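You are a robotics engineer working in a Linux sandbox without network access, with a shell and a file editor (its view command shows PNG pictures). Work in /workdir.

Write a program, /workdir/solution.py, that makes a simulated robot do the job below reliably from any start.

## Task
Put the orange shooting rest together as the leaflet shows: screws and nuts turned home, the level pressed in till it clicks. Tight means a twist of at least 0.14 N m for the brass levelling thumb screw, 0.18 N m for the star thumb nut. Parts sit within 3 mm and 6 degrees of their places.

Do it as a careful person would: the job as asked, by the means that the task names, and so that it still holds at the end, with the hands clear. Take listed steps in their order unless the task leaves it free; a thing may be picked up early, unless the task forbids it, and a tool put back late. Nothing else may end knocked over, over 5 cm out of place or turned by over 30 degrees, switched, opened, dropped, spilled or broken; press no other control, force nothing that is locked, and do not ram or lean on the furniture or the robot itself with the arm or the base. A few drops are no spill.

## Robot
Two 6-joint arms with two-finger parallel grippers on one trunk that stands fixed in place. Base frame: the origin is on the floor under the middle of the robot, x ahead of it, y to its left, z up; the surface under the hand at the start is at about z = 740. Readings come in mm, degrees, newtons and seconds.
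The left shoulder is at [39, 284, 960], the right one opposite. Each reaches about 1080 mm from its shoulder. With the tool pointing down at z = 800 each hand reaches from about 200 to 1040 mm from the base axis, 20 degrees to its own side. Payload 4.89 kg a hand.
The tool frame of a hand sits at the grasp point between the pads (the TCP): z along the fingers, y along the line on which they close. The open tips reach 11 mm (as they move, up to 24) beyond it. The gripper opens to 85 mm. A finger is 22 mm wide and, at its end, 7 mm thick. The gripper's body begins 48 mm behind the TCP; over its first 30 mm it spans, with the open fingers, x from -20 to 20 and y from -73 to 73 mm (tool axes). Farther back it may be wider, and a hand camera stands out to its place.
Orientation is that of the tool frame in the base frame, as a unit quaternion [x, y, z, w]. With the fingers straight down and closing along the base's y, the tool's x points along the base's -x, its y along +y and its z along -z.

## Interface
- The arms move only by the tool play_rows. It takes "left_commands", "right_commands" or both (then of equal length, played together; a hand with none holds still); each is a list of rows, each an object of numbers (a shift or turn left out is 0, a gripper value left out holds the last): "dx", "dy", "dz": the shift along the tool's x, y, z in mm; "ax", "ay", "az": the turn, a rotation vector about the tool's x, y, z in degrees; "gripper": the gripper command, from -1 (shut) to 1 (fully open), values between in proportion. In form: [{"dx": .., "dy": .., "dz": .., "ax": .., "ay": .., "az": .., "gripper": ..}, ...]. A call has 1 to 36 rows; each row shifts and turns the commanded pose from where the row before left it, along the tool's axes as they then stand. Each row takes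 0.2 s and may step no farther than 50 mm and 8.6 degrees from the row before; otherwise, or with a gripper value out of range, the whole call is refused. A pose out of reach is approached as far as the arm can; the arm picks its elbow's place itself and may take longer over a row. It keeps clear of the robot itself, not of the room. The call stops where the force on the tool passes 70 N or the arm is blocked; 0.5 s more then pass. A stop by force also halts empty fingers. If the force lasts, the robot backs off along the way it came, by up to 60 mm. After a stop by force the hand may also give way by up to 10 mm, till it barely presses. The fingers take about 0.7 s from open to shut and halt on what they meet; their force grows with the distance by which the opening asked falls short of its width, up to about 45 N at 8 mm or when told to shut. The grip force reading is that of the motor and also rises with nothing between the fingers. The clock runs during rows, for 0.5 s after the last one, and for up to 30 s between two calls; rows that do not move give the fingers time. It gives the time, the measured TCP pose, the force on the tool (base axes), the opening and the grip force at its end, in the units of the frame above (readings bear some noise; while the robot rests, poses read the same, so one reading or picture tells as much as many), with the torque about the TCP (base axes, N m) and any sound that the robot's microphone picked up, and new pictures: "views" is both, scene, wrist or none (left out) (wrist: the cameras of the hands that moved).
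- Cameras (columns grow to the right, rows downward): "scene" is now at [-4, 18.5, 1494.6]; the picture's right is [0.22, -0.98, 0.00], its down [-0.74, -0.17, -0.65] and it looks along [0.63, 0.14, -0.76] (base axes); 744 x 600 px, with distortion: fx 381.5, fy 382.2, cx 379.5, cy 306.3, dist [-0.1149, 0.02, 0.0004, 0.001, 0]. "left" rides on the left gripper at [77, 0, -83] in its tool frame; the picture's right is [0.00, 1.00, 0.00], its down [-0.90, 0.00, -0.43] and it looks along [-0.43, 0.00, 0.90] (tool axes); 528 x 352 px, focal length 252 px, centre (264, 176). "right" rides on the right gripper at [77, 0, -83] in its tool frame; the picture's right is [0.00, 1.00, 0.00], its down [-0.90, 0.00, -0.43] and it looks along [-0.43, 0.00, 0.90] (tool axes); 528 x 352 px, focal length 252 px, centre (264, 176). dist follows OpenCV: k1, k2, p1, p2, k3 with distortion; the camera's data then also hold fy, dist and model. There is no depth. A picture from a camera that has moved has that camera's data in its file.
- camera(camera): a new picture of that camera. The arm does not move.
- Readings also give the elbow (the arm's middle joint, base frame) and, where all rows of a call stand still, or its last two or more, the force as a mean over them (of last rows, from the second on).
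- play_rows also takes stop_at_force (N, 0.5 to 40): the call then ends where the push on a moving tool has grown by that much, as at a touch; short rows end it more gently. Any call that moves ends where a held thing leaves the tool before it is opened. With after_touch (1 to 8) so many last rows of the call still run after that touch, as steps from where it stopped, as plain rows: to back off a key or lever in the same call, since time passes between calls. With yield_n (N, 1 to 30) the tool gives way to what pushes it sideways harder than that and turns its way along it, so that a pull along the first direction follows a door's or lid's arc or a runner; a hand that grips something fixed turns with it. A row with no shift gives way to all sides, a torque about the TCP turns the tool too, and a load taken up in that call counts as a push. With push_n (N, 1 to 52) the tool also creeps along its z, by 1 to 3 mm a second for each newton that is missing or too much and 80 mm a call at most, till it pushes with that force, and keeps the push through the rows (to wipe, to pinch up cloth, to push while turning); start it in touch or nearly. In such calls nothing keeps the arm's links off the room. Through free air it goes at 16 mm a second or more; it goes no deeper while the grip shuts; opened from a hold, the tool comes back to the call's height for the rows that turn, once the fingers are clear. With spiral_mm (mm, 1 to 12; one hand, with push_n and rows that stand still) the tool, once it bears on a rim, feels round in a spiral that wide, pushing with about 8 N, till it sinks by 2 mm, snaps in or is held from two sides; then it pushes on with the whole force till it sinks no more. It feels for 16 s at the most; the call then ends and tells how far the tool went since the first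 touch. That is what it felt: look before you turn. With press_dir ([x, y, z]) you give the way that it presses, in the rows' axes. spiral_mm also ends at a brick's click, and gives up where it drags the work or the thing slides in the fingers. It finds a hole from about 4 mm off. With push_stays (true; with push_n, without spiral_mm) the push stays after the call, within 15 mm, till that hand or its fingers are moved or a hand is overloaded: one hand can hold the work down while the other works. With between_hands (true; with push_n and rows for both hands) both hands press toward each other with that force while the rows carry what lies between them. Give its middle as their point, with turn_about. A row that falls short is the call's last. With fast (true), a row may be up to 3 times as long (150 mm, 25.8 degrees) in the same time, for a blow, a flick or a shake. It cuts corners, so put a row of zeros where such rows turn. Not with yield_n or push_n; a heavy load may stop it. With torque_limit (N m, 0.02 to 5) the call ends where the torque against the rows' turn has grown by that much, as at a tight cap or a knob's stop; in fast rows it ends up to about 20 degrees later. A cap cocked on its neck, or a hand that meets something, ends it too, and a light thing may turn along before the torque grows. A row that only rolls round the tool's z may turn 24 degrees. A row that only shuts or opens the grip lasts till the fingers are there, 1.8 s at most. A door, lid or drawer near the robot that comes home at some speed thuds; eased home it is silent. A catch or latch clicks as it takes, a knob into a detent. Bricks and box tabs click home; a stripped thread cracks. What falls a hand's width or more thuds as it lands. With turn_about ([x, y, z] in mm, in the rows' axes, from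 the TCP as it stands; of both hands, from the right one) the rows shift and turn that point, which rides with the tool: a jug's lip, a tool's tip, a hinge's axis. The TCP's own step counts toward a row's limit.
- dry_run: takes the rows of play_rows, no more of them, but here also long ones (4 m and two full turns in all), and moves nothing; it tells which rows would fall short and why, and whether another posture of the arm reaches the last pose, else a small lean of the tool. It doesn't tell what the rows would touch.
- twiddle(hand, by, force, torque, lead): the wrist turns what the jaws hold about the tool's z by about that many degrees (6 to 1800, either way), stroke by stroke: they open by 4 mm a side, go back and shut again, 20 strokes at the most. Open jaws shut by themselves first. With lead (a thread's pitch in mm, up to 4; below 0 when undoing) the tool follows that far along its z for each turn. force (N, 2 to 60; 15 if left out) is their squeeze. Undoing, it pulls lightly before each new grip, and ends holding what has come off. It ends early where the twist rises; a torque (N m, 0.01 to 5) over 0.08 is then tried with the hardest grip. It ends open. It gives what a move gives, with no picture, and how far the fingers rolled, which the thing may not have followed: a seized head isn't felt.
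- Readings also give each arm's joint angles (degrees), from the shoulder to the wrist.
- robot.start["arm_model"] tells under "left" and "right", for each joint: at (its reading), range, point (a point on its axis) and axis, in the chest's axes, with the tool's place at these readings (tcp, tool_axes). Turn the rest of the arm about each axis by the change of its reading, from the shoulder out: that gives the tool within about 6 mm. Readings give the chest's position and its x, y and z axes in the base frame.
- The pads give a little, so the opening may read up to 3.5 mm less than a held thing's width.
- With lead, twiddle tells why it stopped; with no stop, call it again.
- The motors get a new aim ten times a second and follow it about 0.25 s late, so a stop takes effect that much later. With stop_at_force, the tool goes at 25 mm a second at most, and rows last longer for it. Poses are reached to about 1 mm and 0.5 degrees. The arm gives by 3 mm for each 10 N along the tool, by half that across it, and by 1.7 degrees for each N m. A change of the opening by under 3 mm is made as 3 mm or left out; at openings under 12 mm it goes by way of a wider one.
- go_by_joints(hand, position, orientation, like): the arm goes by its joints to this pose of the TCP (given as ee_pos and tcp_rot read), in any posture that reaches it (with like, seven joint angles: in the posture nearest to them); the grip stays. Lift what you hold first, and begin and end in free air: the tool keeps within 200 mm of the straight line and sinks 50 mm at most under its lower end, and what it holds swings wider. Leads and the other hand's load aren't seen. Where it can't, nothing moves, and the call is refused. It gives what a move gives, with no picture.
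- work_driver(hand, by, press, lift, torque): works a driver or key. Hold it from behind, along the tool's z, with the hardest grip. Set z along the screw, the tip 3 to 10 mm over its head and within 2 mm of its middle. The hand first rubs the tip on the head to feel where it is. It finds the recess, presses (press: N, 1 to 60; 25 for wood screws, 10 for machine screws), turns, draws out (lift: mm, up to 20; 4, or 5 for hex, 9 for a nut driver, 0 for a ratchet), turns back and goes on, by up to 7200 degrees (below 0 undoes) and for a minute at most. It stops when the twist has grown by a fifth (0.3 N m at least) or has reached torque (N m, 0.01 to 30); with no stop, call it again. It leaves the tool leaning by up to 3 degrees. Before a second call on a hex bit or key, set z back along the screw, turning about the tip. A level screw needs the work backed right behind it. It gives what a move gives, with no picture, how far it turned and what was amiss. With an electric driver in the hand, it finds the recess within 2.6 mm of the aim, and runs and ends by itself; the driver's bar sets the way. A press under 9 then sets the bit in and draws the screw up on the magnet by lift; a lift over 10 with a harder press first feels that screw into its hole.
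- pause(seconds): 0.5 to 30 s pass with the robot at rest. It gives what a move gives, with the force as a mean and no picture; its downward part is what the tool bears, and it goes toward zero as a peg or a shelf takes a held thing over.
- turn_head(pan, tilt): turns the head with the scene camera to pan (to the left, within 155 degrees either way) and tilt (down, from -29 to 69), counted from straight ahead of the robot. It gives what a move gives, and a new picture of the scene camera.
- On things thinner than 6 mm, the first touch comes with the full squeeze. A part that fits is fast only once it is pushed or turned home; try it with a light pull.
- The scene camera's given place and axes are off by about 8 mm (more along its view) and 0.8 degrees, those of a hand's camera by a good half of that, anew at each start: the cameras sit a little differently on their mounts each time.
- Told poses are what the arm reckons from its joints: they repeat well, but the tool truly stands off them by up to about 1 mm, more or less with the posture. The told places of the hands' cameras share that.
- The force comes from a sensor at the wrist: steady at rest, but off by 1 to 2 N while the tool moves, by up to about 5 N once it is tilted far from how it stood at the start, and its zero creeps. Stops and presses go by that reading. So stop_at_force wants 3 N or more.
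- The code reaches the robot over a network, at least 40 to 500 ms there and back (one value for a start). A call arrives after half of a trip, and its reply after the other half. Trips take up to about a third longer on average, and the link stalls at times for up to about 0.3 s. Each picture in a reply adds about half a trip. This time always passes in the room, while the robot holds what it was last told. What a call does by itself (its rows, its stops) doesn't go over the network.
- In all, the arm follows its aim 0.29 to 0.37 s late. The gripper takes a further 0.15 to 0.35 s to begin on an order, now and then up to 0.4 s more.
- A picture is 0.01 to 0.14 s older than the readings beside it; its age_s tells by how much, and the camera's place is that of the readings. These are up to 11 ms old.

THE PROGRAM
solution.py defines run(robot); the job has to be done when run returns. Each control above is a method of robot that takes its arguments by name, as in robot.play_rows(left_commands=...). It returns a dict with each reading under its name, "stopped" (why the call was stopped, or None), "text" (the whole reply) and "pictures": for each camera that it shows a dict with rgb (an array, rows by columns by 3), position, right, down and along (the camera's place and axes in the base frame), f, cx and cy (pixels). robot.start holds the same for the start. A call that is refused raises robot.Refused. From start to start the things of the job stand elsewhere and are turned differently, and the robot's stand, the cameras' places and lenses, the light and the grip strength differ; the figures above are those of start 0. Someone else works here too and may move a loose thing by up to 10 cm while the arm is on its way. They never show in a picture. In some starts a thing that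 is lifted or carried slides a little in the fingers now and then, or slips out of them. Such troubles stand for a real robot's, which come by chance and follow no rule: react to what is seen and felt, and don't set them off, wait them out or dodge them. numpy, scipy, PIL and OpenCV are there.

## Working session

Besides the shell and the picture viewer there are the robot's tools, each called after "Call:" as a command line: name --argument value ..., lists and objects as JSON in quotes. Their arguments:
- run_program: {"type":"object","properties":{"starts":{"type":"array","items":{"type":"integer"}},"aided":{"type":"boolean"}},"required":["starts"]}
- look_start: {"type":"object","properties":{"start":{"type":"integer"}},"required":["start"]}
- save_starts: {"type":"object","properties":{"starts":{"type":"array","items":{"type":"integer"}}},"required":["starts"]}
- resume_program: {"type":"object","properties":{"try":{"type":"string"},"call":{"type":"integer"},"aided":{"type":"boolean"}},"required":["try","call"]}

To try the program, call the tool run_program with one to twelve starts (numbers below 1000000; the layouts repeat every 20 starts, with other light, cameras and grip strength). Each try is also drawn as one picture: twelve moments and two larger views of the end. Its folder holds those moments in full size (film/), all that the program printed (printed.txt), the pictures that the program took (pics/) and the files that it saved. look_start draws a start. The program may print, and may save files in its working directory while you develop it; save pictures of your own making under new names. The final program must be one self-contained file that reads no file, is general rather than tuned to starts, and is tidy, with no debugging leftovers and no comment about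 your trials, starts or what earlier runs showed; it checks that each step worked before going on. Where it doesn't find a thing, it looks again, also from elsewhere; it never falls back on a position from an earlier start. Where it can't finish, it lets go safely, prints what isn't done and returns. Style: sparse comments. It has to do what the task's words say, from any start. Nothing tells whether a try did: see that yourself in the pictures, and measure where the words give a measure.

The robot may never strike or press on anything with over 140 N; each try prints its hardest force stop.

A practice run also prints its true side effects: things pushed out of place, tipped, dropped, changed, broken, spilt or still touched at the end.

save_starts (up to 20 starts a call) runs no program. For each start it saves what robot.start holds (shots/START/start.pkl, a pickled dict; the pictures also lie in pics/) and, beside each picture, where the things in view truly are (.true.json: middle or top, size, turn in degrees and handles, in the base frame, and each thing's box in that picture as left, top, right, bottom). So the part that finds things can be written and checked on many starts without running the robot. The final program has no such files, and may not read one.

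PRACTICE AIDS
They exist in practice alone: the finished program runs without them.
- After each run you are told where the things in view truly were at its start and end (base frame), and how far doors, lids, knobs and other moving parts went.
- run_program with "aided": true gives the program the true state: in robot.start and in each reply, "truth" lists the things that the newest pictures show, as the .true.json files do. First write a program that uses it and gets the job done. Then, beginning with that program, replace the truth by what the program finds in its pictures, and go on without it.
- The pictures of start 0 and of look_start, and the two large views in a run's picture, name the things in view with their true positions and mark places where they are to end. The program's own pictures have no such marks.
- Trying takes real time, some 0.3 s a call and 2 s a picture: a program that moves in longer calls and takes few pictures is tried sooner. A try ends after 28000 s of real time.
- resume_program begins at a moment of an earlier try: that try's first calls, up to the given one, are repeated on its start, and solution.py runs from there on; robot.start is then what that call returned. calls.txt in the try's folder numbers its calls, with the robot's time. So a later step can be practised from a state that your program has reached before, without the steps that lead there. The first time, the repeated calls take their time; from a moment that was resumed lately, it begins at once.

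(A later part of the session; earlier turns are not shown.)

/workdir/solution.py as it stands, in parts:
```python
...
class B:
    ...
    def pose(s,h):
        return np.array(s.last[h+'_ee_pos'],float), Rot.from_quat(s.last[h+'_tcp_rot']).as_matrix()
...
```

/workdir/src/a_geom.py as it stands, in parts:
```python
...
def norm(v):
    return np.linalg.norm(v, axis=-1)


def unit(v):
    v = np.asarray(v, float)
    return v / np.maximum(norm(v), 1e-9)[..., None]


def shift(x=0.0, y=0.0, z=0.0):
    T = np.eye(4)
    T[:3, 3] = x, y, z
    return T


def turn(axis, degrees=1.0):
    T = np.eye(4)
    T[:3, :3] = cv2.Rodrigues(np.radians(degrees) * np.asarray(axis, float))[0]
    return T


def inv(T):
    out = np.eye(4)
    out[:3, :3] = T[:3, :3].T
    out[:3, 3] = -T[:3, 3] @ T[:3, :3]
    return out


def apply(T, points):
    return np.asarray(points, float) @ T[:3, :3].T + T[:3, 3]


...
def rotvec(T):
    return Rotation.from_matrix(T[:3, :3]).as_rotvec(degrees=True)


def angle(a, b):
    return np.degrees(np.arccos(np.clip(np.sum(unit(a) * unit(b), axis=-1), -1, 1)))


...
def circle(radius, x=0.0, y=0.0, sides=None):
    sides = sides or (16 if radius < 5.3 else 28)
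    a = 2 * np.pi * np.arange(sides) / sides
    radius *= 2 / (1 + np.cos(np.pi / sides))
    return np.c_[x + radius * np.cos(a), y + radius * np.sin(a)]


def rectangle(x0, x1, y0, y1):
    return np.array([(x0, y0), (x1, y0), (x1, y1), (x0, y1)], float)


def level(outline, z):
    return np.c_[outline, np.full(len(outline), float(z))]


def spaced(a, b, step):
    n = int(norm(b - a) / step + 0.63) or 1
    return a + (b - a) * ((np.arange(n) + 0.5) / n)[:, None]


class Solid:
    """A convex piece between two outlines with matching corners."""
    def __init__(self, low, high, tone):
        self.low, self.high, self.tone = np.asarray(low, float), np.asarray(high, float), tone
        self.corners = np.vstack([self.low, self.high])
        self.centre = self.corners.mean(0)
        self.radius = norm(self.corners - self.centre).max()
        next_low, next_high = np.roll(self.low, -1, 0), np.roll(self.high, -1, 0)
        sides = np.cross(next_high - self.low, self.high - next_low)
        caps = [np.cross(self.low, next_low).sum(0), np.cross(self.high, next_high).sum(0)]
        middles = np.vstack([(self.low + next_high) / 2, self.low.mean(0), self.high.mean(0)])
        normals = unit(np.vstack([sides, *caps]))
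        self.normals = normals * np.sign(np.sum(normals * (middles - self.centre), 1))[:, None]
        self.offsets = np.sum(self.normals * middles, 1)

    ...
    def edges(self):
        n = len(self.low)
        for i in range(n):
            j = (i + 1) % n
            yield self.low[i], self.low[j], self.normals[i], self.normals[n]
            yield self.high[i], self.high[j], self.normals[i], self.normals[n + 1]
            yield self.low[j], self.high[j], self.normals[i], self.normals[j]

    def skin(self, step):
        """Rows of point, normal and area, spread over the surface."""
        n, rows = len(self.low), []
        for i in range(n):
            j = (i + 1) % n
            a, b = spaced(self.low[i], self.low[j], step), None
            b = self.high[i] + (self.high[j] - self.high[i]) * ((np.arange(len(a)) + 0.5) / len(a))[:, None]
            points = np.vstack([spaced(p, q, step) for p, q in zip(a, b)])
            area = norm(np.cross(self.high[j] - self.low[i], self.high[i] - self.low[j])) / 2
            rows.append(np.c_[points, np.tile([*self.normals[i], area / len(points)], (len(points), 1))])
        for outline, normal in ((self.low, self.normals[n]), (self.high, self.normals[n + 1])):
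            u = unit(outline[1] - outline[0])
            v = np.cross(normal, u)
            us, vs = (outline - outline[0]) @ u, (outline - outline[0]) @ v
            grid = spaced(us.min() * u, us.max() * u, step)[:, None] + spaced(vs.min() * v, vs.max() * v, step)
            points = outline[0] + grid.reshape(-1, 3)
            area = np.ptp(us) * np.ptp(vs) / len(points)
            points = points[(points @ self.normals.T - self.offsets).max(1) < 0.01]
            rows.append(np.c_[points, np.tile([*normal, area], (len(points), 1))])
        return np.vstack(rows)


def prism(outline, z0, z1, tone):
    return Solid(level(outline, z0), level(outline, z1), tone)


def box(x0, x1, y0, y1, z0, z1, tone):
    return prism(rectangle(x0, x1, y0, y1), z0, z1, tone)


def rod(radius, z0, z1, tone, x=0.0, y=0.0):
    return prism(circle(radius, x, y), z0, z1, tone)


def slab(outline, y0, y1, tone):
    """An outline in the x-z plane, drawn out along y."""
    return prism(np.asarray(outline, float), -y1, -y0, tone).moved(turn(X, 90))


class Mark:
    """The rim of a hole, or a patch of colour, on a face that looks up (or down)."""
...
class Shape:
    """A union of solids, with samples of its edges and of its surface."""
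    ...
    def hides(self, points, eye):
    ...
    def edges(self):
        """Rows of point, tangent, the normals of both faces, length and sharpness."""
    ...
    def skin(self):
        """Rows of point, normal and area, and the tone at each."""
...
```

View /workdir/pics/a.png

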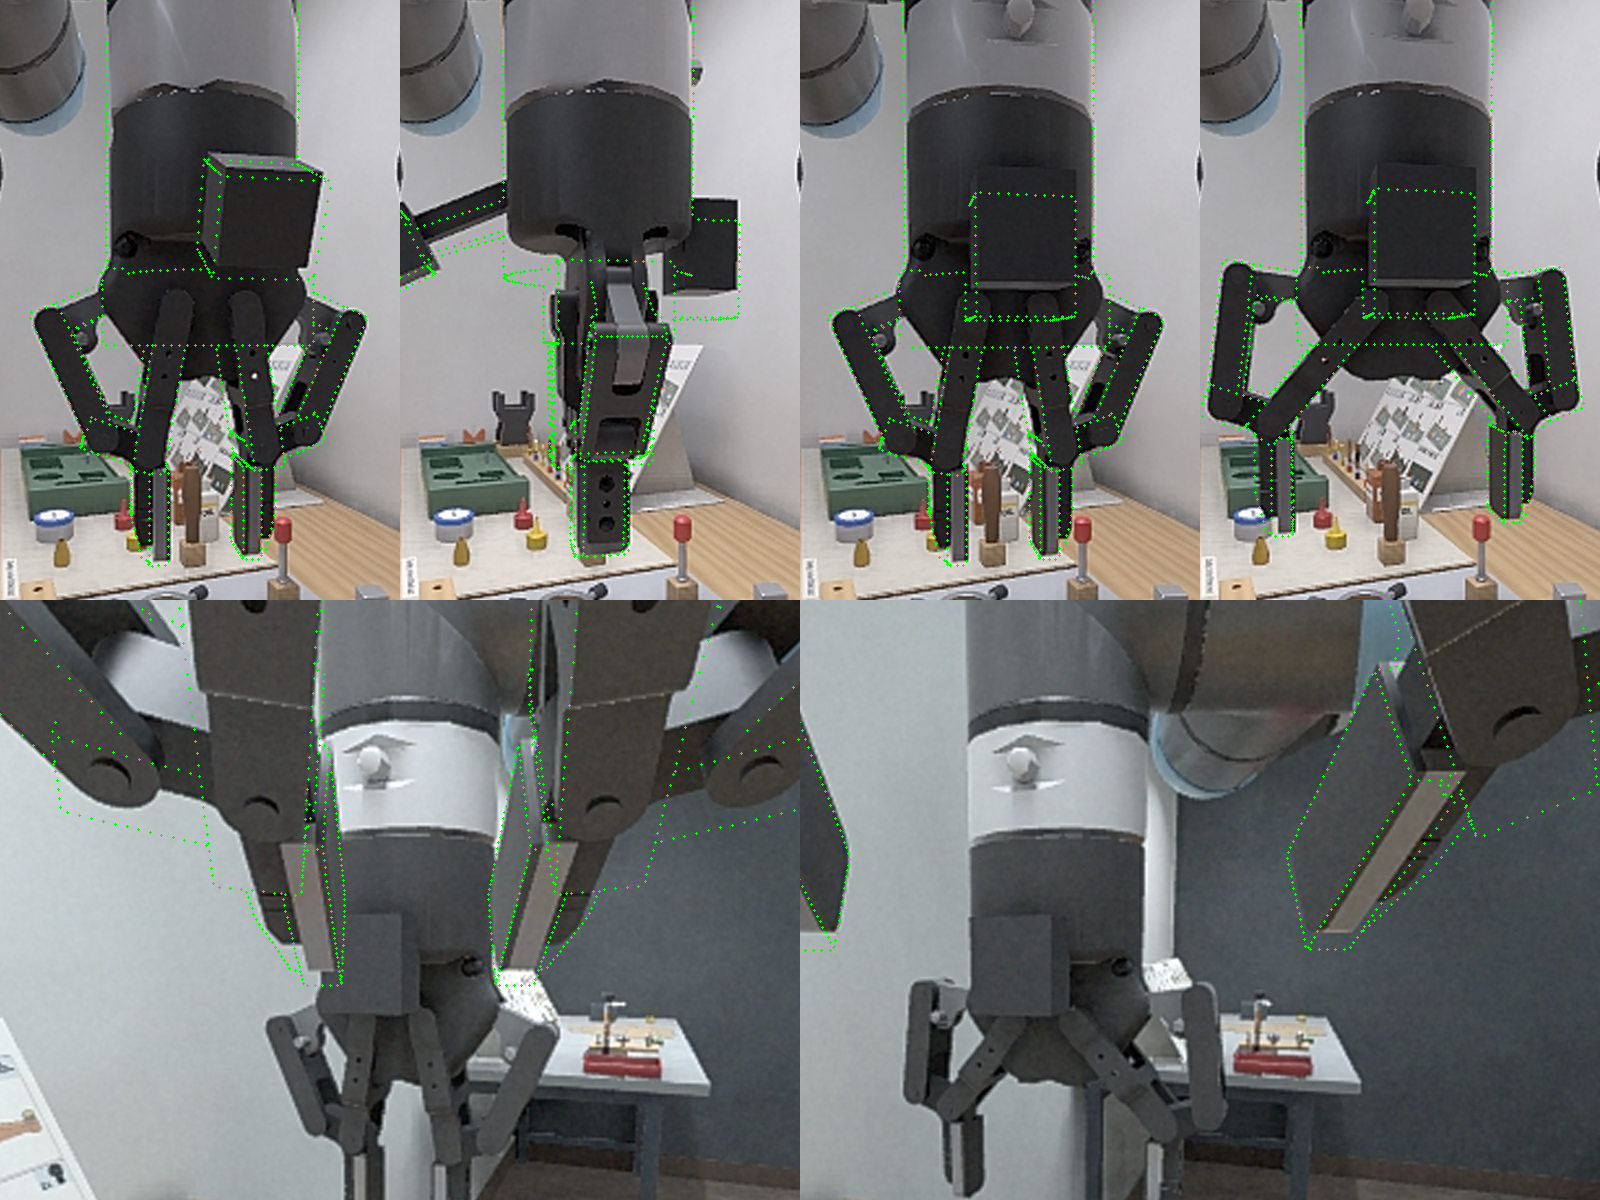

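```bash
cd /workdir; python3 - <<'EOF'
s=open('src/a_geom.py').read()
s=s.replace("""            a, b = spaced(self.low[i], self.low[j], step), None
""","""            a = spaced(self.low[i], self.low[j], step)
""")
s=s.replace("""        self.radius = norm(self.corners - self.centre).max()
        next_low""","""        self.radius = norm(self.corners - self.centre).max()
        self.least, self.most = self.corners.min(0), self.corners.max(0)
        next_low""")
s+='''

def moved(solids, T):
    return [s.moved(T) for s in solids]


def clearance(points, solids, within):
    """Distance of each point from the solids, counted up to `within`."""
    flat = points.reshape(-1, 3).T
    out = np.full(flat.shape[1], float(within))
    least, most = flat.min(1) - within, flat.max(1) + within
    for s in solids:
        if (s.least < most).all() and (s.most > least).all():
            near = np.nonzero(flat[2] < s.most[2] + within)[0]
            for k in (0, 1):
                near = near[abs(flat[k, near] - (s.least[k] + s.most[k]) / 2) < (s.most[k] - s.least[k]) / 2 + within]
            out[near] = np.minimum(out[near], (s.normals @ flat[:, near] - s.offsets[:, None]).max(0))
    return out.reshape(points.shape[:-1])


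def carried(poses, points):
    """The points at each of the poses."""
    return points @ poses[:, :3, :3].transpose(0, 2, 1) + poses[:, None, :3, 3]
'''
open('src/a_geom.py','w').write(s)
EOF
cat > src/b_models.py <<'EOF'


# ---------------------------------------------------------------- the hand

CAMERA = shift(77, 0, -83) @ turn(Y, -25.5) @ turn(Z, 90)
DOWN = turn(Y, 180)
OPEN = 85.0


def tip_reach(gap):
    """How far the finger tips reach beyond the TCP."""
    return np.sqrt(57.5 ** 2 - (gap / 2 - 5.7) ** 2) - 33


def link(a, b, half):
    along = unit(np.subtract(b, a)) * half
    across = np.array([-along[1], along[0]])
    return [a - 0.7 * along - across, b + 0.7 * along - across, b + 0.7 * along + across, a - 0.7 * along + across]


@functools.cache
def hand_model(gap):
    """The solids of the fingers and of the rest of the hand, in the tool frame."""
    tip, y = tip_reach(gap), gap / 2
    pivot = np.array([y + 7.5, tip - 44.5])
    knuckle = pivot + (18, -6.5)
    crank = np.arctan2(pivot[1] + 77.5, pivot[0] - 13.2) - 0.99
    elbow = np.array([30.6 + 31.7 * np.cos(crank), -83.5 + 31.7 * np.sin(crank)])

    def pair(outline, half):
        return [slab([(k * a, b) for a, b in outline], -half, half, 'black').moved(turn(Z, 90)) for k in (1, -1)]

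    fingers = pair(rectangle(y, y + 7.5, tip - 37.5, tip), 11)
    fingers += pair([(y + 7, tip - 3), (y + 12, tip - 3), (y + 14, tip - 20), (y + 14, tip - 40), (y + 7, tip - 40)], 8)
    body = pair(link(np.array([13.2, -77.5]), pivot, 6), 19.5) + pair(link(pivot, knuckle, 6), 13.5)
    body += pair(link(knuckle, elbow, 6), 13.5) + pair(link(np.array([30.6, -83.5]), elbow, 6), 9)
    body += [Solid(level(rectangle(-16, 16, -42, 42), -80), level(rectangle(-16, 16, -20, 20), -48), 'black'),
             box(-16, 16, -42, 42, -98, -80, 'black'), box(-55, -20, -17, 17, -122, -83, 'black'),
             box(-16, 16, -16, 16, -28, 0, 'black').moved(CAMERA), rod(39, -190, -96, 'black')]
    return fingers, body


@functools.cache
def hand_points(gap):
    """Surface samples of the hand, and the room that each one needs."""
    fingers, body = hand_model(gap)
    fine = np.vstack([Shape(fingers, step=5).skin[0][:, :3], Shape(fingers, step=4).edges[:, :3],
                      fingers[0].corners, fingers[1].corners])
    coarse = np.vstack([s.skin(14)[::1 if len(s.low) < 9 else 2, :3] for s in body] + [s.corners for s in body])
    return np.vstack([fine, coarse]), np.r_[np.zeros(len(fine)), np.full(len(coarse), 4.0)]


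# ---------------------------------------------------------------- the bench, in the frame of the tripod base

TABLE = -12.0
FEET = [(125 * np.cos(a), 125 * np.sin(a)) for a in np.radians([60, -60, 180])]
FOOT_TOP, LEVEL_X, LEVEL_TOP, HUB_TOP, POST_TOP = 26.0, -75.0, 43.0, 56.0, 72.0
RACK_HOLES, RACK_TOP = [(-145, 265), (-145, 327.5), (-145, 390)], 34.0

TRIPOD = Shape(
    [rod(29.8, 3, HUB_TOP, 'orange'), rod(16.7, HUB_TOP, POST_TOP, 'steel'), rod(11.4, 28, LEVEL_TOP, 'orange', LEVEL_X)]
    + [rod(15.8, 0, FOOT_TOP, 'orange', x, y) for x, y in FEET]
    + [slab([(20, 3), (117, 3), (117, 20.5), (20, 41.5)], -11.5, 11.5, 'orange').moved(turn(Z, a)) for a in (60, -60, 180)],
    [Mark(rectangle(-9.2, 9.2, -9.2, 9.2), POST_TOP), Mark(circle(5.3, LEVEL_X), LEVEL_TOP)]
    + [Mark(circle(4.3, x, y), FOOT_TOP) for x, y in FEET], step=3.5)
HOLDERS = Shape(
    [box(-159.8, -130.2, 245.2, 409.8, 0, RACK_TOP, 'wood'), box(-133.8, -116.2, 151.2, 168.8, 0, 12, 'wood'),
     box(57.2, 92.8, 202.2, 237.8, 0, 54, 'wood'), box(73.2, 96.8, 333.2, 356.8, 0, 23.5, 'wood')]
    + [box(-2.3, 45.3, y - 6, y + 6, 0, 35, 'wood') for y in (-260, -380)]
    + [rod(2.6, 0, 11, 'wood', -135, y) for y in (-70, 70)],
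    [Mark(circle(4.4, x, y), RACK_TOP) for x, y in RACK_HOLES]
    + [Mark(circle(5.4, -125, 160), 12), Mark(rectangle(65.3, 84.7, 210.3, 229.7), 54)], step=3.5)
POSTS = ([rod(21, 0, 10, 'wood', -45, 215), rod(16, 10, 15, 'wood', -45, 215),
          rod(21, 0, 8, 'wood', -35, 345), rod(16, 8, 14, 'wood', -35, 345)]
         + [rod(r, 0, top, 'wood', x, -385) for x in (-80, -135) for r, top in ((5.8, 12), (3, 17))])
BOARD = box(-178, 128, -428, 428, TABLE, 0, 'board')
TOP = box(-440, 370, -490, 1400, TABLE - 60, TABLE, 'wood')
SURROUNDINGS = [slab([(140, TABLE), (340, TABLE), (290, 260), (273, 260), (140, 0)], -217, 217, None),
                box(-180, 130, 438, 1400, TABLE, 2, None), box(-110, 130, 505, 1400, TABLE, 110, None),
                box(15, 55, 452, 505, TABLE, 135, None), box(70, 125, 480, 505, TABLE, 100, None),
                slab([(135, TABLE), (340, TABLE), (290, 260), (268, 260), (135, 0)], 580, 1400, None),
                box(385, 500, -2000, 2000, -750, 1500, None)]


# ---------------------------------------------------------------- the parts

def spins(count):
    return [turn(Z, 360 * k / count) for k in range(count)]


class Grip:
    """The tool's pose in a part's frame when the pads close on `width` at `point`.

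    They close along `across`; the fingers lean by `lean` from the part's -z and reach `depth` past the point.
    """

    def __init__(self, point, across, width, depth, lean, flip, cost):
        self.width, self.lean, self.cost, self.point = width, lean, cost, np.array(point, float)
        self.pose = (shift(*point) @ turn(Z, across - 90) @ DOWN @ turn(Y, lean)
                     @ shift(z=depth - tip_reach(width)) @ turn(Z, flip))


def grips(point, across, width, depth, leans=range(-165, 181, 15), cost=0.0):
    return [Grip(point, across, width, depth, lean, flip, cost) for lean in leans for flip in (0, 180)]


class Kind:
    """A sort of part: its shape, its symmetry, how it can lie and how it can be held."""

    def __init__(self, name, solids, marks, symmetry, rests, holds, wobble=0):
        self.name, self.symmetry, self.grips = name, np.array(symmetry), holds
        self.shape = Shape(solids, marks, step=2.0 if Shape(solids).radius < 40 else 3.0)
        self.rough = Shape(solids, marks, step=max(3.0, self.shape.radius / 9))
        self.round = len(symmetry) >= 24
        self.rests, self.wobble = rests, wobble


def make_kinds():
    upright, flipped, side = np.eye(4), turn(Y, 180), turn(Y, 90)
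    half = range(0, 181, 15)
    star = np.array([(r * np.cos(a), r * np.sin(a)) for k in range(5) for d, r in ((-7, 13.8), (0, 14.4), (7, 13.8))
                     for a in [np.radians(72 * k + d)]])
    spoke = moved([rod(4, 22, 38, 'steel'), rod(6.7, 38, 53.8, 'black')], shift(z=7) @ turn(Y, 90))
    ear = [(21.2, 34.5), (44.2, 34.5), (44.2, 50), (41, 54.5), (32, 54.5), (27, 51)]
    kinds = [
        Kind('screw', [rod(3.8, 0.5, 30, 'steel'), rod(7.6, 30, 35.7, 'brass'), rod(14.8, 35.7, 46.5, 'brass')], [],
             spins(24), [upright, turn(Y, 72), side, flipped], grips((0, 0, 41), 90, 30, 5.5, half)),
        Kind('level', [rod(5, 0, 8, 'black'), rod(10.9, 8, 19.2, 'black')], [Mark(circle(9.1), 19.2, 'green')],
             spins(24), [upright, side, turn(Y, 55), flipped], grips((0, 0, 13.5), 90, 22, 4, half)),
        Kind('ring', [rod(26.7, 0, 4, 'brass')], [Mark(circle(17.8), 4), Mark(circle(17.8), 0, up=-1)],
             spins(24), [upright], grips((0, 0, 2), 90, 54, 3.5, half[:4]) + grips((0, 0, 2), 90, 54, 1, half[:1], 1), 20),
        Kind('wheel', [rod(25.8, 0, 14, 'steel')] + [s for a in (-90, 30, 150) for s in moved(spoke, turn(Z, a))],
             [Mark(circle(17.8), 14), Mark(circle(17.8), 0, up=-1)], spins(1), [upright],
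             [g for a in (0, 120, 240) for g in grips(apply(turn(Z, a), (0, -5, 7)), a, 52, 4.5, range(-30, 31, 15))], 20),
        Kind('column', [box(-8.7, 8.7, -8.7, 8.7, 0, 93.7, 'steel'), rod(21.8, 50.5, 56.2, 'black')], [],
             spins(4), [upright, turn(Y, 77), turn(Y, 77) @ turn(Z, 45), turn(Y, 109), flipped],
             grips((0, 0, 80), 90, 17.6, 9, half) + grips((0, 0, 18), 90, 17.6, 7, half, 1)
             + grips((0, 0, 53), 90, 44, 6, half, 2)),
        Kind('cradle', [rod(17.7, 0, 30.3, 'black'), box(-28.4, 28.4, -85.6, 85.6, 30.3, 38, 'black'),
                        box(26.3, 28.4, -85.6, 85.6, 38, 41.6, 'black'), box(-28.4, -26.3, -85.6, 85.6, 38, 41.6, 'black'),
                        box(20, 75.4, -7.8, 7.8, 30.3, 34, 'black'), rod(7.7, 30.3, 55.8, 'black', 75.4)]
             + [rod(2.7, 38, 58, 'steel', 0, y) for y in (-68, 68)], [Mark(circle(4.3, 75.4), 55.8)],
             spins(1), [upright, flipped, turn(Y, -90)],
             [g for y, cost in ((23, 0), (-23, 0), (40, 1), (-40, 1)) for g in grips((0, y, 36), 0, 57, 8, cost=cost)], 30),
        Kind('jaw', [box(-17, 21.5, -24.8, 24.8, 0, 3.4, 'steel'), box(18.2, 21.5, -24.8, 24.8, 3.4, 27.8, 'steel')],
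             [Mark(circle(3.2), 3.4, 'hole'), Mark(circle(3.2), 0, 'hole', -1)],
             spins(1), [upright, side, turn(X, 90), turn(X, -90), turn(Y, -147)],
             grips((19.85, 0, 22), 0, 3.4, 5, range(-60, 61, 15)) + grips((19.85, 0, 18), 90, 50, 8, cost=1)
             + grips((-8, 0, 1.7), 90, 50, 3, cost=2), 32),
        Kind('washer', [rod(9.8, 0, 3, 'white')], [Mark(circle(3.5), 3), Mark(circle(3.5), 0, up=-1)],
             spins(24), [upright], grips((0, 0, 1.5), 90, 20, 3.5, half[:4]) + grips((0, 0, 1.5), 90, 20, 0.5, half[:1], 1), 20),
        Kind('nut', [rod(7.1, 0, 21, 'black'), prism(star, 21, 33, 'black')], [],
             spins(5), [upright, side, turn(Y, 72), flipped],
             grips((1.2, 0, 27), 0, 26.5, 3) + grips((0, 0, 27), 90, 27.5, 3, cost=1) + grips((0, 0, 10), 90, 14.4, 4, cost=2)),
        Kind('bag', [box(-44.2, 44.2, -24.4, 24.4, 0, 34.5, 'leather')]
             + [slab([(k * x, z) for x, z in ear], -24.4, 24.4, 'leather') for k in (1, -1)], [],
             spins(2), [upright, turn(X, 90), side, flipped],
             grips((0, 0, 22), 90, 50, 7), 12),
        Kind('pin', [rod(3.9, 0, 62, 'steel'), rod(5.9, 18, 20.5, 'steel'), rod(8.8, 62, 80.2, 'red'),
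                     Solid(level(circle(8.8), 80.2), level(circle(6), 83.3), 'red')], [],
             spins(24), [upright, turn(Y, 85), flipped], grips((0, 0, 72), 90, 18, 7, half)),
    ]
    return {k.name: k for k in kinds}


KINDS = make_kinds()


class Part:
    def __init__(self, name):
        self.kind, self.name = KINDS[name], name
        self.pose, self.solids, self.fitted = None, [], False

    def put(self, pose):
        self.pose = pose
        self.solids = [] if pose is None else moved(self.kind.shape.solids, pose)

    @property
    def centre(self):
        return apply(self.pose, self.kind.shape.centre)


class World:
    """Where the bench and the parts are believed to be."""

    def __init__(self):
        names = 'screw screw screw level ring wheel column cradle jaw jaw washer washer nut nut bag pin'
        self.parts = [Part(name) for name in names.split()]
        self.bench, self.fixed = None, []

    def set_bench(self, pose):
        self.bench = pose
        self.fixed = moved([TOP, BOARD] + TRIPOD.solids + HOLDERS.solids + POSTS + SURROUNDINGS, pose)

    def solids(self, without=()):
        return self.fixed + [s for p in self.parts if p not in without for s in p.solids]

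    def floor(self, points):
        """The height of the board or table under each point."""
        local = apply(inv(self.bench), points)
        on_board = (local[..., :2] > BOARD.least[:2]).all(-1) & (local[..., :2] < BOARD.most[:2]).all(-1)
        return self.bench[2, 3] + np.where(on_board, 0, TABLE)
EOF
cat > src/d_arm.py <<'EOF'


# ---------------------------------------------------------------- the arms

class Trouble(Exception):
    """A step didn't work out and has to be tried again."""


class Arm:
    """One arm with its gripper and camera."""

    UPPER, FORE, OFFSET, WRIST, TOOL = 425.0, 392.0, 134.0, 100.0, 242.0
    LOW, HIGH = np.array([-100, -60, 16, -10, 22, -171]), np.array([100, 100, 146, 215, 158, 171])

    def __init__(self, robot, name, world):
        self.robot, self.name, self.world = robot, name, world
        self.side = 1 if name == 'left' else -1
        self.base = np.add(robot.start['chest position'], robot.start['arm_model'][name]['point'][0])
        self.mount = np.eye(4)
        self.held, self.hold = None, None
        self.note(robot.start)
        self.home = self.forward(np.array([[-32, -8, 108, 100, 90, -20]]))[0][0]

    def note(self, reply):
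        self.reply = reply
        self.pose = shift(*reply[self.name + '_ee_pos'])
        self.pose[:3, :3] = Rotation.from_quat(reply[self.name + '_tcp_rot']).as_matrix()
        self.gap = reply[self.name + '_finger_gap']
        self.force = np.array(reply[self.name + '_wrist_force'])
        self.joints = np.delete(reply[self.name + '_joint angles'], 2)
        return reply

    def forward(self, joints):
        """Tool poses, and points along the links, for rows of joint angles."""
        q = np.radians(joints).T[..., None]
        heading, pitch, lean = -self.side * q[0], q[1] + q[2] - q[3], self.side * (q[4] - np.pi / 2)
        u, v = np.cos(heading) * X + np.sin(heading) * Y, np.cos(heading) * Y - np.sin(heading) * X
        elbow = self.base + self.UPPER * (np.sin(q[1]) * u + np.cos(q[1]) * Z)
        end = elbow + self.FORE * (np.sin(q[1] + q[2]) * u + np.cos(q[1] + q[2]) * Z)
        bend = end - self.side * self.OFFSET * v
        out = np.cos(pitch) * u - np.sin(pitch) * Z
        wrist = bend + self.WRIST * out
        z = np.sin(lean) * v - np.cos(lean) * np.cross(out, v)
        x = -np.cos(q[5]) * out + self.side * np.sin(q[5]) * np.cross(z, out)
        poses = np.tile(np.eye(4), (len(joints), 1, 1))
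        poses[:, :3] = np.stack([x, np.cross(z, x), z, wrist + self.TOOL * z], -1)
        links = [elbow + k * (end - elbow) for k in (0, 0.25, 0.5, 0.75, 1)] + [(end + bend) / 2, bend, wrist]
        return poses, np.stack(links, 1)

    def inverse(self, poses):
        """Joint angles in the elbow-up posture, and by how many degrees they keep within their ranges."""
        x, z = poses[:, :3, 0], poses[:, :3, 2]
        wrist = poses[:, :3, 3] - self.TOOL * z - self.base
        heading = np.arctan2(wrist[:, 1], wrist[:, 0]) + self.side * np.arcsin(
            self.OFFSET / np.maximum(norm(wrist[:, :2]), self.OFFSET))
        u = np.cos(heading)[:, None] * X + np.sin(heading)[:, None] * Y
        v = np.cross(Z, u)
        out = unit(np.cross(z, v))
        bend = wrist - self.WRIST * out
        r, h = np.sum(bend * u, 1), bend[:, 2]
        elbow = np.arccos(np.clip((r * r + h * h - self.UPPER ** 2 - self.FORE ** 2) / (2 * self.UPPER * self.FORE), -1, 1))
        shoulder = np.arctan2(r, h) - np.arctan2(self.FORE * np.sin(elbow), self.UPPER + self.FORE * np.cos(elbow))
        pitch = np.arctan2(-out[:, 2], np.sum(out * u, 1))
        lean = np.arcsin(np.clip(np.sum(z * v, 1), -1, 1))
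        roll = np.arctan2(self.side * np.sum(x * np.cross(z, out), 1), -np.sum(x * out, 1))
        joints = np.degrees(np.stack([-self.side * heading, shoulder, elbow, shoulder + elbow - pitch,
                                      np.pi / 2 + self.side * lean, roll], 1))
        return joints, np.minimum(joints - self.LOW, self.HIGH - joints).min(1)

    def room(self, poses, gap, solids, within=12.0, load=None):
        """The least clearance of hand, links and load at each pose."""
        points, needs = hand_points(round(gap))
        if load is not None:
            points, needs = np.vstack([points, load]), np.r_[needs, np.zeros(len(load))]
        room = (clearance(carried(poses, points), solids, within + 4) - needs).min(1)
        links = self.forward(self.inverse(poses)[0])[1]
        return np.minimum(np.minimum(room, clearance(links, solids, within + 68).min(1) - 68), within)

    def route(self, goal):
        """Poses that lead to the goal clear of all that is known, or None."""
        solids, load = self.world.solids([self.held]), None
        if self.held:
            load = apply(self.hold, self.held.kind.rough.edges[:, :3])
        ends = np.array([self.pose, goal])
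        allowed = np.minimum(self.room(ends, self.gap, solids, 15, load) - 1, 14)
        top = max(self.pose[2, 3], goal[2, 3])
        for rise, back in ((None, 0), (0, 0), (40, 0), (90, 0), (150, 0), (40, 70), (90, 70), (150, 70), (150, 150), (220, 150)):
            stops = list(ends)
            if rise is not None:
                stops[1:1] = [shift(*unit((self.base - T[:3, 3]) * (1, 1, 0)) * back) @ shift(z=top + rise - T[2, 3]) @ T
                              for T in ends]
            path = self.through(np.array(stops))
            if path is not None:
                away = norm(path[:, None, :3, 3] - ends[:, :3, 3])
                if (self.room(path, self.gap, solids, 15, load) >= np.minimum((allowed + 0.15 * away).min(1), 14)).all():
                    return path
        return None

    def through(self, stops):
        """Closely spaced poses along straight lines in joint space."""
        joints, margin = self.inverse(stops)
        if (margin[1:] < 0).any():
            return None
        errors = np.array([inv(a) @ b for a, b in zip(self.forward(joints)[0], stops)])
        path = []
        for i in range(len(stops) - 1):
            line = self.forward(np.linspace(joints[i], joints[i + 1], 12))[0]
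            length = norm(np.diff(line[:, :3, 3], axis=0)).max() * 11
            turned = max(norm(rotvec(inv(a) @ b)) for a, b in zip(line, line[1:])) * 11
            count = int(np.ceil(max(length / 20, turned / 4)))
            if count:
                path += list(self.forward(np.linspace(joints[i], joints[i + 1], count + 1)[1:])[0][:-1]) + [stops[i + 1]]
        return np.array(path or [stops[-1]])

    def rows(self, poses):
        rows = []
        for a, b in zip([self.pose] + list(poses), poses):
            step = inv(a) @ b
            rows.append(dict(zip(('dx', 'dy', 'dz', 'ax', 'ay', 'az'), map(float, (*step[:3, 3], *rotvec(step))))))
        return rows

    def play(self, rows, **options):
        return self.note(self.robot.play_rows(**{self.name + '_commands': rows}, **options))

    def travel(self, goal):
        """Goes to a pose through free air."""
        for _ in range(4):
            path = self.route(goal)
            if path is None:
                raise Trouble('no clear way for the %s arm' % self.name)
            path = list(path[::-2][::-1])
            while path and not self.play(self.rows(path[:36]))['stopped']:
                path = path[36:]
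            if norm(self.pose[:3, 3] - goal[:3, 3]) < 4 and norm(rotvec(inv(self.pose) @ goal)) < 2:
                return
            if self.reply['stopped']:
                break
        raise Trouble('the %s arm did not arrive: %s' % (self.name, self.reply['stopped']))

    def line(self, goal, step=15.0, **options):
        """Goes straight to a pose nearby; tells whether the move was stopped."""
        way, twist = goal[:3, 3] - self.pose[:3, 3], rotvec(inv(self.pose) @ goal)
        count = int(np.clip(np.ceil(max(norm(way) / step, norm(twist) / 5)), 1, 36))
        poses = [shift(*way * k) @ self.pose @ turn(twist * k) for k in np.arange(1, count + 1) / count]
        return self.play(self.rows(poses), **options)['stopped']

    def open(self, gap):
        self.play([{'gripper': float(np.clip(2 * gap / OPEN - 1, -1, 1))}])

    def park(self):
        if norm(self.pose[:3, 3] - self.home[:3, 3]) > 10:
            self.travel(self.home)
EOF
cat > dev/e5.py <<'EOF'
import pickle,os,time
def run(robot):
    log=open('log.txt','w',buffering=1)
    W=World(); arms={n:Arm(robot,n,W) for n in('left','right')}
    for a in arms.values():
        print(a.inverse(a.pose[None]),a.joints,a.forward(a.joints[None])[0].round(3),a.pose.round(3),a.home.round(2),file=log)
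    a=arms['left']
    W.set_bench(shift(625,20,752))
    for b in arms.values(): b.park()
    goal=shift(600,100,900)@turn(Z,30)@turn(Y,-20)@DOWN
    t=time.time();a.travel(goal);print('err',(inv(goal)@a.pose)[:3,3].round(2),rotvec(inv(goal)@a.pose).round(2),a.reply['time'],time.time()-t,file=log)
    E=lambda s:print(s,(inv(goal)@a.pose)[:3,3].round(2),rotvec(inv(goal)@a.pose).round(2),a.force,file=log)
    for i in range(3): a.play([{'dx':0}]);E('zero')
    for i in range(5): a.line(goal);E('corr')
    for i in range(6): a.play([{'dx':0.3}]);E('dx.3')
    for i in range(6): a.play([{'dx':-0.3}]);E('dx-.3')
    for i in range(4):
        a.play([{'dz':10 if i%2 else -10}]);E('dz')
    for i in range(4):
        a.play([{'dy':10 if i%2 else -10},{'dy':0},{'dy':0}]);E('dy')
    a.note(robot.pause(seconds=2));E('pause')
    goal=shift(380,100,800)@DOWN
    a.travel(goal);a.open(0);E('above')
    print(a.line(shift(380,100,750)@DOWN,stop_at_force=4),file=log);E('touch');print(a.reply['text'],file=log)
    a.play([{'dx':0}]);E('zero')
    a.play([{'dz':-1}]);E('up1')
    a.play([{'dz':-1}]);E('up1')
    a.play([{'dz':-1}]);E('up1')
    a.play([{'dz':-1}]);E('up1')
    print(a.line(shift(380,100,755)@DOWN,step=1,stop_at_force=3),file=log);E('touch')
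    a.play([{'dz':-20}]);E('up')
EOF
cat src/a_geom.py src/b_models.py src/d_arm.py dev/e5.py > solution.py; time python3 -c "import solution; print(len(solution.hand_points(30)[0]))"
```

```text
1090
real	0m1.153s
user	0m0.730s
sys	0m0.129s
```

Call:
run_program --starts '[1]'

```text
start 1: the program ran to its end; ended at 54 s after 42 calls; force stops 1, the hardest at 70 N; side effects: none; picture: runs/007_start1/film.png
truly, at the start (base frame, mm): brass thrust ring middle [580.0, 235.0, 764.0], turned -90.0 degrees; height wheel middle [590.0, 355.0, 767.0], turned -90.0 degrees; square column middle [726.0, 182.0, 799.0], turned -96.0 degrees; black bag cradle middle [694.0, -314.0, 782.0], turned 116.0 degrees; red tipped stop pin middle [710.0, 365.0, 798.0], turned -90.0 degrees; steel side jaw middle [413.0, -3.0, 760.0], turned 139.0 degrees; white nylon washer middle [545.0, -365.0, 765.0], turned -90.0 degrees; steel side jaw middle [454.0, -259.0, 766.0], turned 15.0 degrees; white nylon washer middle [490.0, -365.0, 765.0], turned -90.0 degrees; leather sand bag middle [656.0, -144.0, 780.0], turned 179.0 degrees; brass levelling thumb screw middle [418.0, 317.0, 751.0], turned -90.0 degrees; brass levelling thumb screw middle [413.0, 377.0, 751.0], turned -100.0 degrees; brass levelling thumb screw middle [447.0, 155.0, 756.0], turned 106.0 degrees; round spirit level middle [406.0, 206.0, 749.0], turned 158.0 degrees; star thumb nut middle [455.0, 197.0, 768.0], turned -93.0 degrees; star thumb nut middle [430.0, -135.0, 756.0], turned 169.0 degrees
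truly, at the end (base frame, mm): brass thrust ring middle [580.0, 235.0, 764.0], turned -90.0 degrees; height wheel middle [590.0, 355.0, 767.0], turned -90.0 degrees; square column middle [726.0, 182.0, 799.0], turned -96.0 degrees; black bag cradle middle [694.0, -314.0, 782.0], turned 116.0 degrees; red tipped stop pin middle [710.0, 365.0, 798.0], turned -90.0 degrees; steel side jaw middle [413.0, -3.0, 760.0], turned 139.0 degrees; white nylon washer middle [545.0, -365.0, 765.0], turned -90.0 degrees; steel side jaw middle [454.0, -259.0, 766.0], turned 15.0 degrees; white nylon washer middle [490.0, -365.0, 765.0], turned -90.0 degrees; leather sand bag middle [656.0, -144.0, 780.0], turned 179.0 degrees; brass levelling thumb screw middle [418.0, 317.0, 751.0], turned -90.0 degrees; brass levelling thumb screw middle [413.0, 377.0, 751.0], turned -100.0 degrees; brass levelling thumb screw middle [447.0, 155.0, 756.0], turned 106.0 degrees; round spirit level middle [406.0, 206.0, 749.0], turned 158.0 degrees; star thumb nut middle [455.0, 197.0, 768.0], turned -93.0 degrees; star thumb nut middle [430.0, -135.0, 756.0], turned 169.0 degrees
```

```bash
cd /workdir; cat runs/007*/log.txt | cut -c1-200 | grep -v "^right_\|^chest\|^head"
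```

```text
(array([[15.91425801,  6.71145953, 89.29036914, 96.00182868, 90.        ,
        15.91425801]]), array([56.70963086])) [15.9  6.7 89.3 96.  90.  16. ] [[[-1.000000e+00 -2.000000e-03  0.000000e+00  5.418890e+02]
  [-2.000000e-03  1.000000e+00  0.000000e+00  1.433430e+02]
  [-0.000000e+00  0.000000e+00 -1.000000e+00  1.099122e+03]
  [ 0.000000e+00  0.000000e+00  0.000000e+00  1.000000e+00]]] [[-1.0000e+00  0.0000e+00  0.0000e+00  5.4190e+02]
 [ 0.0000e+00  1.0000e+00  0.0000e+00  1.4320e+02]
 [ 0.0000e+00  0.0000e+00 -1.0000e+00  1.0991e+03]
 [ 0.0000e+00  0.0000e+00  0.0000e+00  1.0000e+00]] [[-9.80000e-01 -2.10000e-01 -0.00000e+00  4.92840e+02]
 [-2.10000e-01  9.80000e-01  0.00000e+00  5.32580e+02]
 [ 0.00000e+00  0.00000e+00 -1.00000e+00  1.07079e+03]
 [ 0.00000e+00  0.00000e+00  0.00000e+00  1.00000e+00]]
(array([[ -4.28218808,   0.27325503, 104.46030163, 104.73355665,
         90.        ,  -4.28218808]]), array([41.53969837])) [ -4.3   0.3 104.5 104.8  90.   -4.3] [[[-1.000000e+00  0.000000e+00  0.000000e+00  5.497130e+02]
  [ 0.000000e+00  1.000000e+00 -0.000000e+00 -3.224580e+02]
  [ 0.000000e+00  0.000000e+00 -1.000000e+00  1.042859e+03]
  [ 0.000000e+00  0.000000e+00  0.000000e+00  1.000000e+00]]] [[-1.0000e+00  0.0000e+00  0.0000e+00  5.4960e+02]
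 [ 0.0000e+00  1.0000e+00  0.0000e+00 -3.2230e+02]
 [ 0.0000e+00  0.0000e+00 -1.0000e+00  1.0433e+03]
 [ 0.0000e+00  0.0000e+00  0.0000e+00  1.0000e+00]] [[-9.80000e-01  2.10000e-01  0.00000e+00  4.92840e+02]
 [ 2.10000e-01  9.80000e-01 -0.00000e+00 -5.32580e+02]
 [ 0.00000e+00  0.00000e+00 -1.00000e+00  1.07079e+03]
 [ 0.00000e+00  0.00000e+00  0.00000e+00  1.00000e+00]]
err [-0.76 -0.14  0.38] [ 0.03 -0.14 -0.03] 9.0 2.5256927013397217
zero [-0.72 -0.14  0.48] [ 0.11 -0.01 -0.04] [ 0.4 -0.4 -1.8]
zero [-0.76 -0.14  0.38] [ 0.11 -0.01 -0.04] [ 1.2 -0.6 -2. ]
zero [-0.76 -0.14  0.38] [ 0.11 -0.01 -0.04] [ 1.  -0.7 -1.6]
corr [-0.76 -0.14  0.38] [ 0.11 -0.01 -0.04] [ 0.6 -0.9 -1.7]
corr [ 0.57 -0.32 -0.32] [ 0.11 -0.01 -0.04] [ 1.4 -0.3 -1.1]
corr [ 0.05  0.19 -0.23] [-0.5   0.19  0.21] [ 0.9 -0.1 -1.6]
corr [ 0.08  0.32 -0.24] [ 0.11 -0.01 -0.04] [ 0.8 -0.3 -1.5]
corr [-0.32  0.1   0.97] [ 0.11 -0.01 -0.04] [-0.1 -0.4 -1.9]
dx.3 [-0.32  0.1   0.97] [ 0.11 -0.01 -0.04] [ 0.1 -0.6 -1.9]
dx.3 [ 1.1  -0.53  0.45] [ 0.11 -0.01 -0.04] [ 0.3 -0.3 -2. ]
dx.3 [ 1.1  -0.53  0.45] [ 0.11 -0.01 -0.04] [ 0.  -0.5 -1.6]
dx.3 [ 1.1  -0.53  0.45] [ 0.11 -0.01 -0.04] [-0.1 -0.4 -1.6]
dx.3 [ 1.1  -0.53  0.45] [ 0.11 -0.01 -0.04] [-0.2 -0.6 -1.6]
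dx.3 [1.79 0.01 0.2 ] [ 0.11 -0.01 -0.04] [ 0.7 -0.6 -2.2]
dx-.3 [ 1.71 -0.04  0.23] [ 0.11 -0.01 -0.04] [ 0.7 -0.3 -1.9]
dx-.3 [ 0.98 -0.49  0.5 ] [ 0.11 -0.01 -0.04] [ 0.3 -0.4 -1.6]
dx-.3 [ 0.98 -0.49  0.5 ] [ 0.11 -0.01 -0.04] [ 0.4 -0.2 -1.7]
dx-.3 [ 0.98 -0.49  0.5 ] [ 0.11 -0.01 -0.04] [ 0.3 -0.1 -1.6]
dx-.3 [ 0.98 -0.49  0.5 ] [ 0.11 -0.01 -0.04] [-0.2 -0.2 -1.4]
dx-.3 [-0.15 -0.16  1.01] [ 0.11 -0.01 -0.04] [ 0.7  0.1 -1.9]
dz [ 0.01 -0.3  -9.58] [ 0.11 -0.01 -0.04] [ 0.5 -0.2 -2.6]
dz [0.32 0.19 0.52] [ 0.11 -0.01 -0.04] [ 0.6 -0.4 -1.2]
dz [-0.    0.06 -9.68] [ 0.11 -0.01 -0.04] [ 0.1 -0.8 -1.8]
dz [ 0.24 -0.53  0.44] [ 0.11 -0.01 -0.04] [ 0.6 -0.1 -1.3]
dy [ -0.18 -10.68   0.38] [ 0.11 -0.01 -0.04] [ 0.4 -0.9 -1.5]
dy [ 0.07 -0.41  0.51] [ 0.11 -0.01 -0.04] [ 1.1 -1.1 -1.7]
dy [ -0.05 -10.05   0.45] [ 0.11 -0.01 -0.04] [ 0.7 -0.3 -1.7]
dy [-0.11 -0.29  0.57] [ 0.11 -0.01 -0.04] [ 1.2 -0.9 -1.6]
pause [-0.11 -0.29  0.57] [ 0.11 -0.01 -0.04] [ 1.1 -1.  -1.5]
above [ 0.2 -0.3  0.1] [-0.11 -0.34 -0.34] [0.8 0.  0.1]
stopped in row 4 (left hand): the force on the tool passed its limit at 70 N (the readings are from after the stop); the commanded pose is now the measured one
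touch [-0.1 -0.6 36.3] [-0.11  0.23  0.11] [0.  0.6 0.2]
time: 46.1
left_ee_pos: [380.1, 99.4, 763.7]
left_tcp_rot: [0.001, 1.0, 0.001, -0.002]
left_wrist_force: [0.0, 0.6, 0.2]
left_wrist_torque: [-0.06, 0.0, 0.03]
left_finger_gap: 0.0
left_grasp_force: 34.9
left_joint angles: [27.9, 21.5, 0.0, 131.5, 152.8, 90.0, 27.8]
left_elbow: [194.1, 341.0, 1355.0]
left joints allow a turn about the tool's z of: [200.0, -140.0]
stops so far: 1, the hardest at 70 N
stopped in row 4 (left hand): the force on the tool passed its limit at 70 N (the readings are from after the stop); the commanded pose is now the measured one
zero [-0.2 -0.6 36.3] [-0.11  0.23  0.11] [0.  0.3 0.1]
up1 [ 0.  -0.5 35.1] [-0.11  0.23  0.11] [-0.3 -0.2 -0.5]
up1 [ 0.2 -0.7 34.1] [-0.11  0.23  0.11] [-0.1  0.   0. ]
up1 [ 0.  -0.6 33.2] [-0.11  0.23  0.11] [ 0.4 -0.3 -0.6]
up1 [-0.2 -0.7 32.2] [-0.11  0.23  0.11] [ 0.8 -0.7 -0.5]
stopped in row 6 (left hand): the force on the tool changed by as much as was asked; the commanded pose now lies on the row's line, as far along as the tool got
touch [ 0.   0.1 36.2] [-0.11  0.23  0.11] [ 0.2 -0.5  0.4]
up [ 0.2  0.4 16.6] [-0.11  0.23  0.11] [ 0.2 -0.4 -0.1]
```

```bash
cd /workdir; python3 - <<'EOF'
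s=open('src/d_arm.py').read()
s=s.replace("""        self.note(robot.start)
""","""        self.note(robot.start)
        self.aim = self.pose
""")
s=s.replace("""        for a, b in zip([self.pose] + list(poses), poses):
            step""","""        for a, b in zip([self.aim] + list(poses), poses):
            step""")
s=s.replace("""        return self.note(self.robot.play_rows(**{self.name + '_commands': rows}, **options))
""","""        \"\"\"Plays rows and keeps track of the commanded pose that the next ones count from.\"\"\"
        self.note(self.robot.play_rows(**{self.name + '_commands': rows}, **options))
        for row in rows:
            step = [row.get(k, 0) for k in ('dx', 'dy', 'dz', 'ax', 'ay', 'az')]
            self.aim = self.aim @ shift(*step[:3]) @ turn(step[3:])
        lag = inv(self.aim) @ self.pose
        trust = 1 if self.reply['stopped'] or 'push_n' in options or norm(lag[:3, 3]) > 15 else 0.3
        self.aim = self.aim @ shift(*lag[:3, 3] * trust) @ turn(rotvec(lag) * trust)
        return self.reply
""")
s=s.replace("""        way, twist = goal[:3, 3] - self.pose[:3, 3], rotvec(inv(self.pose) @ goal)""","""        way, twist = goal[:3, 3] - self.aim[:3, 3], rotvec(inv(self.aim) @ goal)""")
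s=s.replace("""[shift(*way * k) @ self.pose @ turn""","""[shift(*way * k) @ self.aim @ turn""")
s+='''
    def viewpoints(self, target, distance, subject=None):
        """Clear tool poses that point the camera at the target, with their pitch, azimuth and blocked share."""
        grid = np.array(list(itertools.product((10, 25, 40, 52), range(-180, 180, 20))), float)
        poses = np.array([shift(*target) @ turn(Z, azimuth) @ turn(Y, -pitch) @ DOWN @ turn(Z, 90) @ shift(z=-distance)
                          @ turn(X, -5) @ inv(CAMERA) for pitch, azimuth in grid])
        good = self.inverse(poses)[1] > 3
        if good.any():
            good[good] = self.room(poses[good], self.gap, self.world.solids(), 16) > 15
        others = Shape([s for s in self.world.solids([subject]) if s.least[2] < target[2] + distance])
        marks = target + 10 * np.array([Z, X + Z, Z - X, Y + Z, Z - Y])
        blocked = np.array([others.hides(marks, (T @ CAMERA)[:3, 3]).mean() for T in poses[good]])
        return poses[good], *grid[good].T, blocked
'''
open('src/d_arm.py','w').write(s)
EOF
cat > dev/e6.py <<'EOF'
import pickle,os,time
def run(robot):
    log=open('log.txt','w',buffering=1)
    W=World(); arms={n:Arm(robot,n,W) for n in('left','right')}
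    a=arms['left']
    tr={}
    def upd(r):
        for t in r.get('truth') or []: tr[t['name'],tuple(t['centre'])]=t
    upd(robot.start)
    ring=[t for t in tr.values() if 'ring' in t['name']][0]['centre']
    W.set_bench(shift(ring[0]+45,ring[1]-215,752))
    blocks=[]
    for t in tr.values():
        c=np.array(t['centre']); r=max(t['size'][:2])/2
        W.fixed.append(rod(r,740,t['foot_top_z'][1],None,*c[:2]))
    for b in arms.values(): b.park()
    out=[]
    r=robot.camera(camera='scene'); upd(r); out.append(dict(tag='scene',pic=r['pictures']['scene']))
    def snap(a,tag,T):
        try: a.travel(T)
        except Trouble as e: print(tag,e,a.inverse(T[None]),file=log); return
        r=robot.camera(camera=a.name); upd(r)
        out.append(dict(tag=tag,arm=a.name,pic=r['pictures'][a.name],pose=a.pose,gap=a.gap))
    def want(a,tag,t,d,p0,a0):
        P,p,az,bl=a.viewpoints(apply(W.bench,t),d)
        if not len(P): print('none',tag,t,file=log); return
        i=np.argmin(abs(p-p0)/10+abs((az-a0+180)%360-180)/30); print(a.name,tag,t,p[i],az[i],file=log); snap(a,tag,P[i])
    done=set()
    for a in arms.values():
        s=a.side
        for d,p0,a0 in ((300,25,0),(230,40,-60*s),(230,25,-140*s),(230,40,40*s),(230,10,100*s)): want(a,'cal',(-15,0,35),d,p0,a0)
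        for t,a0 in (((-200,110*s,0),0),((-200,350*s,0),20*s),((20,340*s,0),-20*s),((0,140*s,0),-40*s)): want(a,'survey',t,330,15,a0)
        for k,t in list(tr.items()):
            c=np.array(t['centre']); nm=t['name']
            if k in done or (c[1]-W.bench[1,3])*s<0: continue
            if any(w in nm for w in('ring','wheel','pin','washer')) and (ring[0]+ring[1])%100>30: continue
            if any(w in nm for w in('base','board','leaflet')): continue
            done.add(k)
            W.fixed,keep=[f for f in W.fixed if not(f.tone is None and norm(f.centre[:2]-c[:2])<1)],W.fixed
            d=150+max(0,max(t['size'])-50)*0.65
            P,p,az,bl=a.viewpoints(c,d); W.fixed=keep
            if len(P): ok=a.room(P,85,keep,16)>12; P,p,az,bl=P[ok],p[ok],az[ok],bl[ok]
            if not len(P): print('none',nm,file=log); continue
            dirs=(P@CAMERA)[:,:3,2]; got=[]
            for n in range(3):
                far=abs(a.inverse(P)[0]-a.joints).max(1)
                spread=np.min([angle(dirs,g) for g in got],0) if got else -abs(p-25)
                i=np.argmax(np.minimum(spread,42)-far/12-60*bl); got.append(dirs[i]); snap(a,k,P[i])
        a.park()
    pickle.dump(dict(views=out,truth=list(tr.values()),bench=W.bench),open('data.pkl','wb'))
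EOF
cat src/a_geom.py src/b_models.py src/d_arm.py dev/e6.py > solution.py
```

```text
(no output)
```

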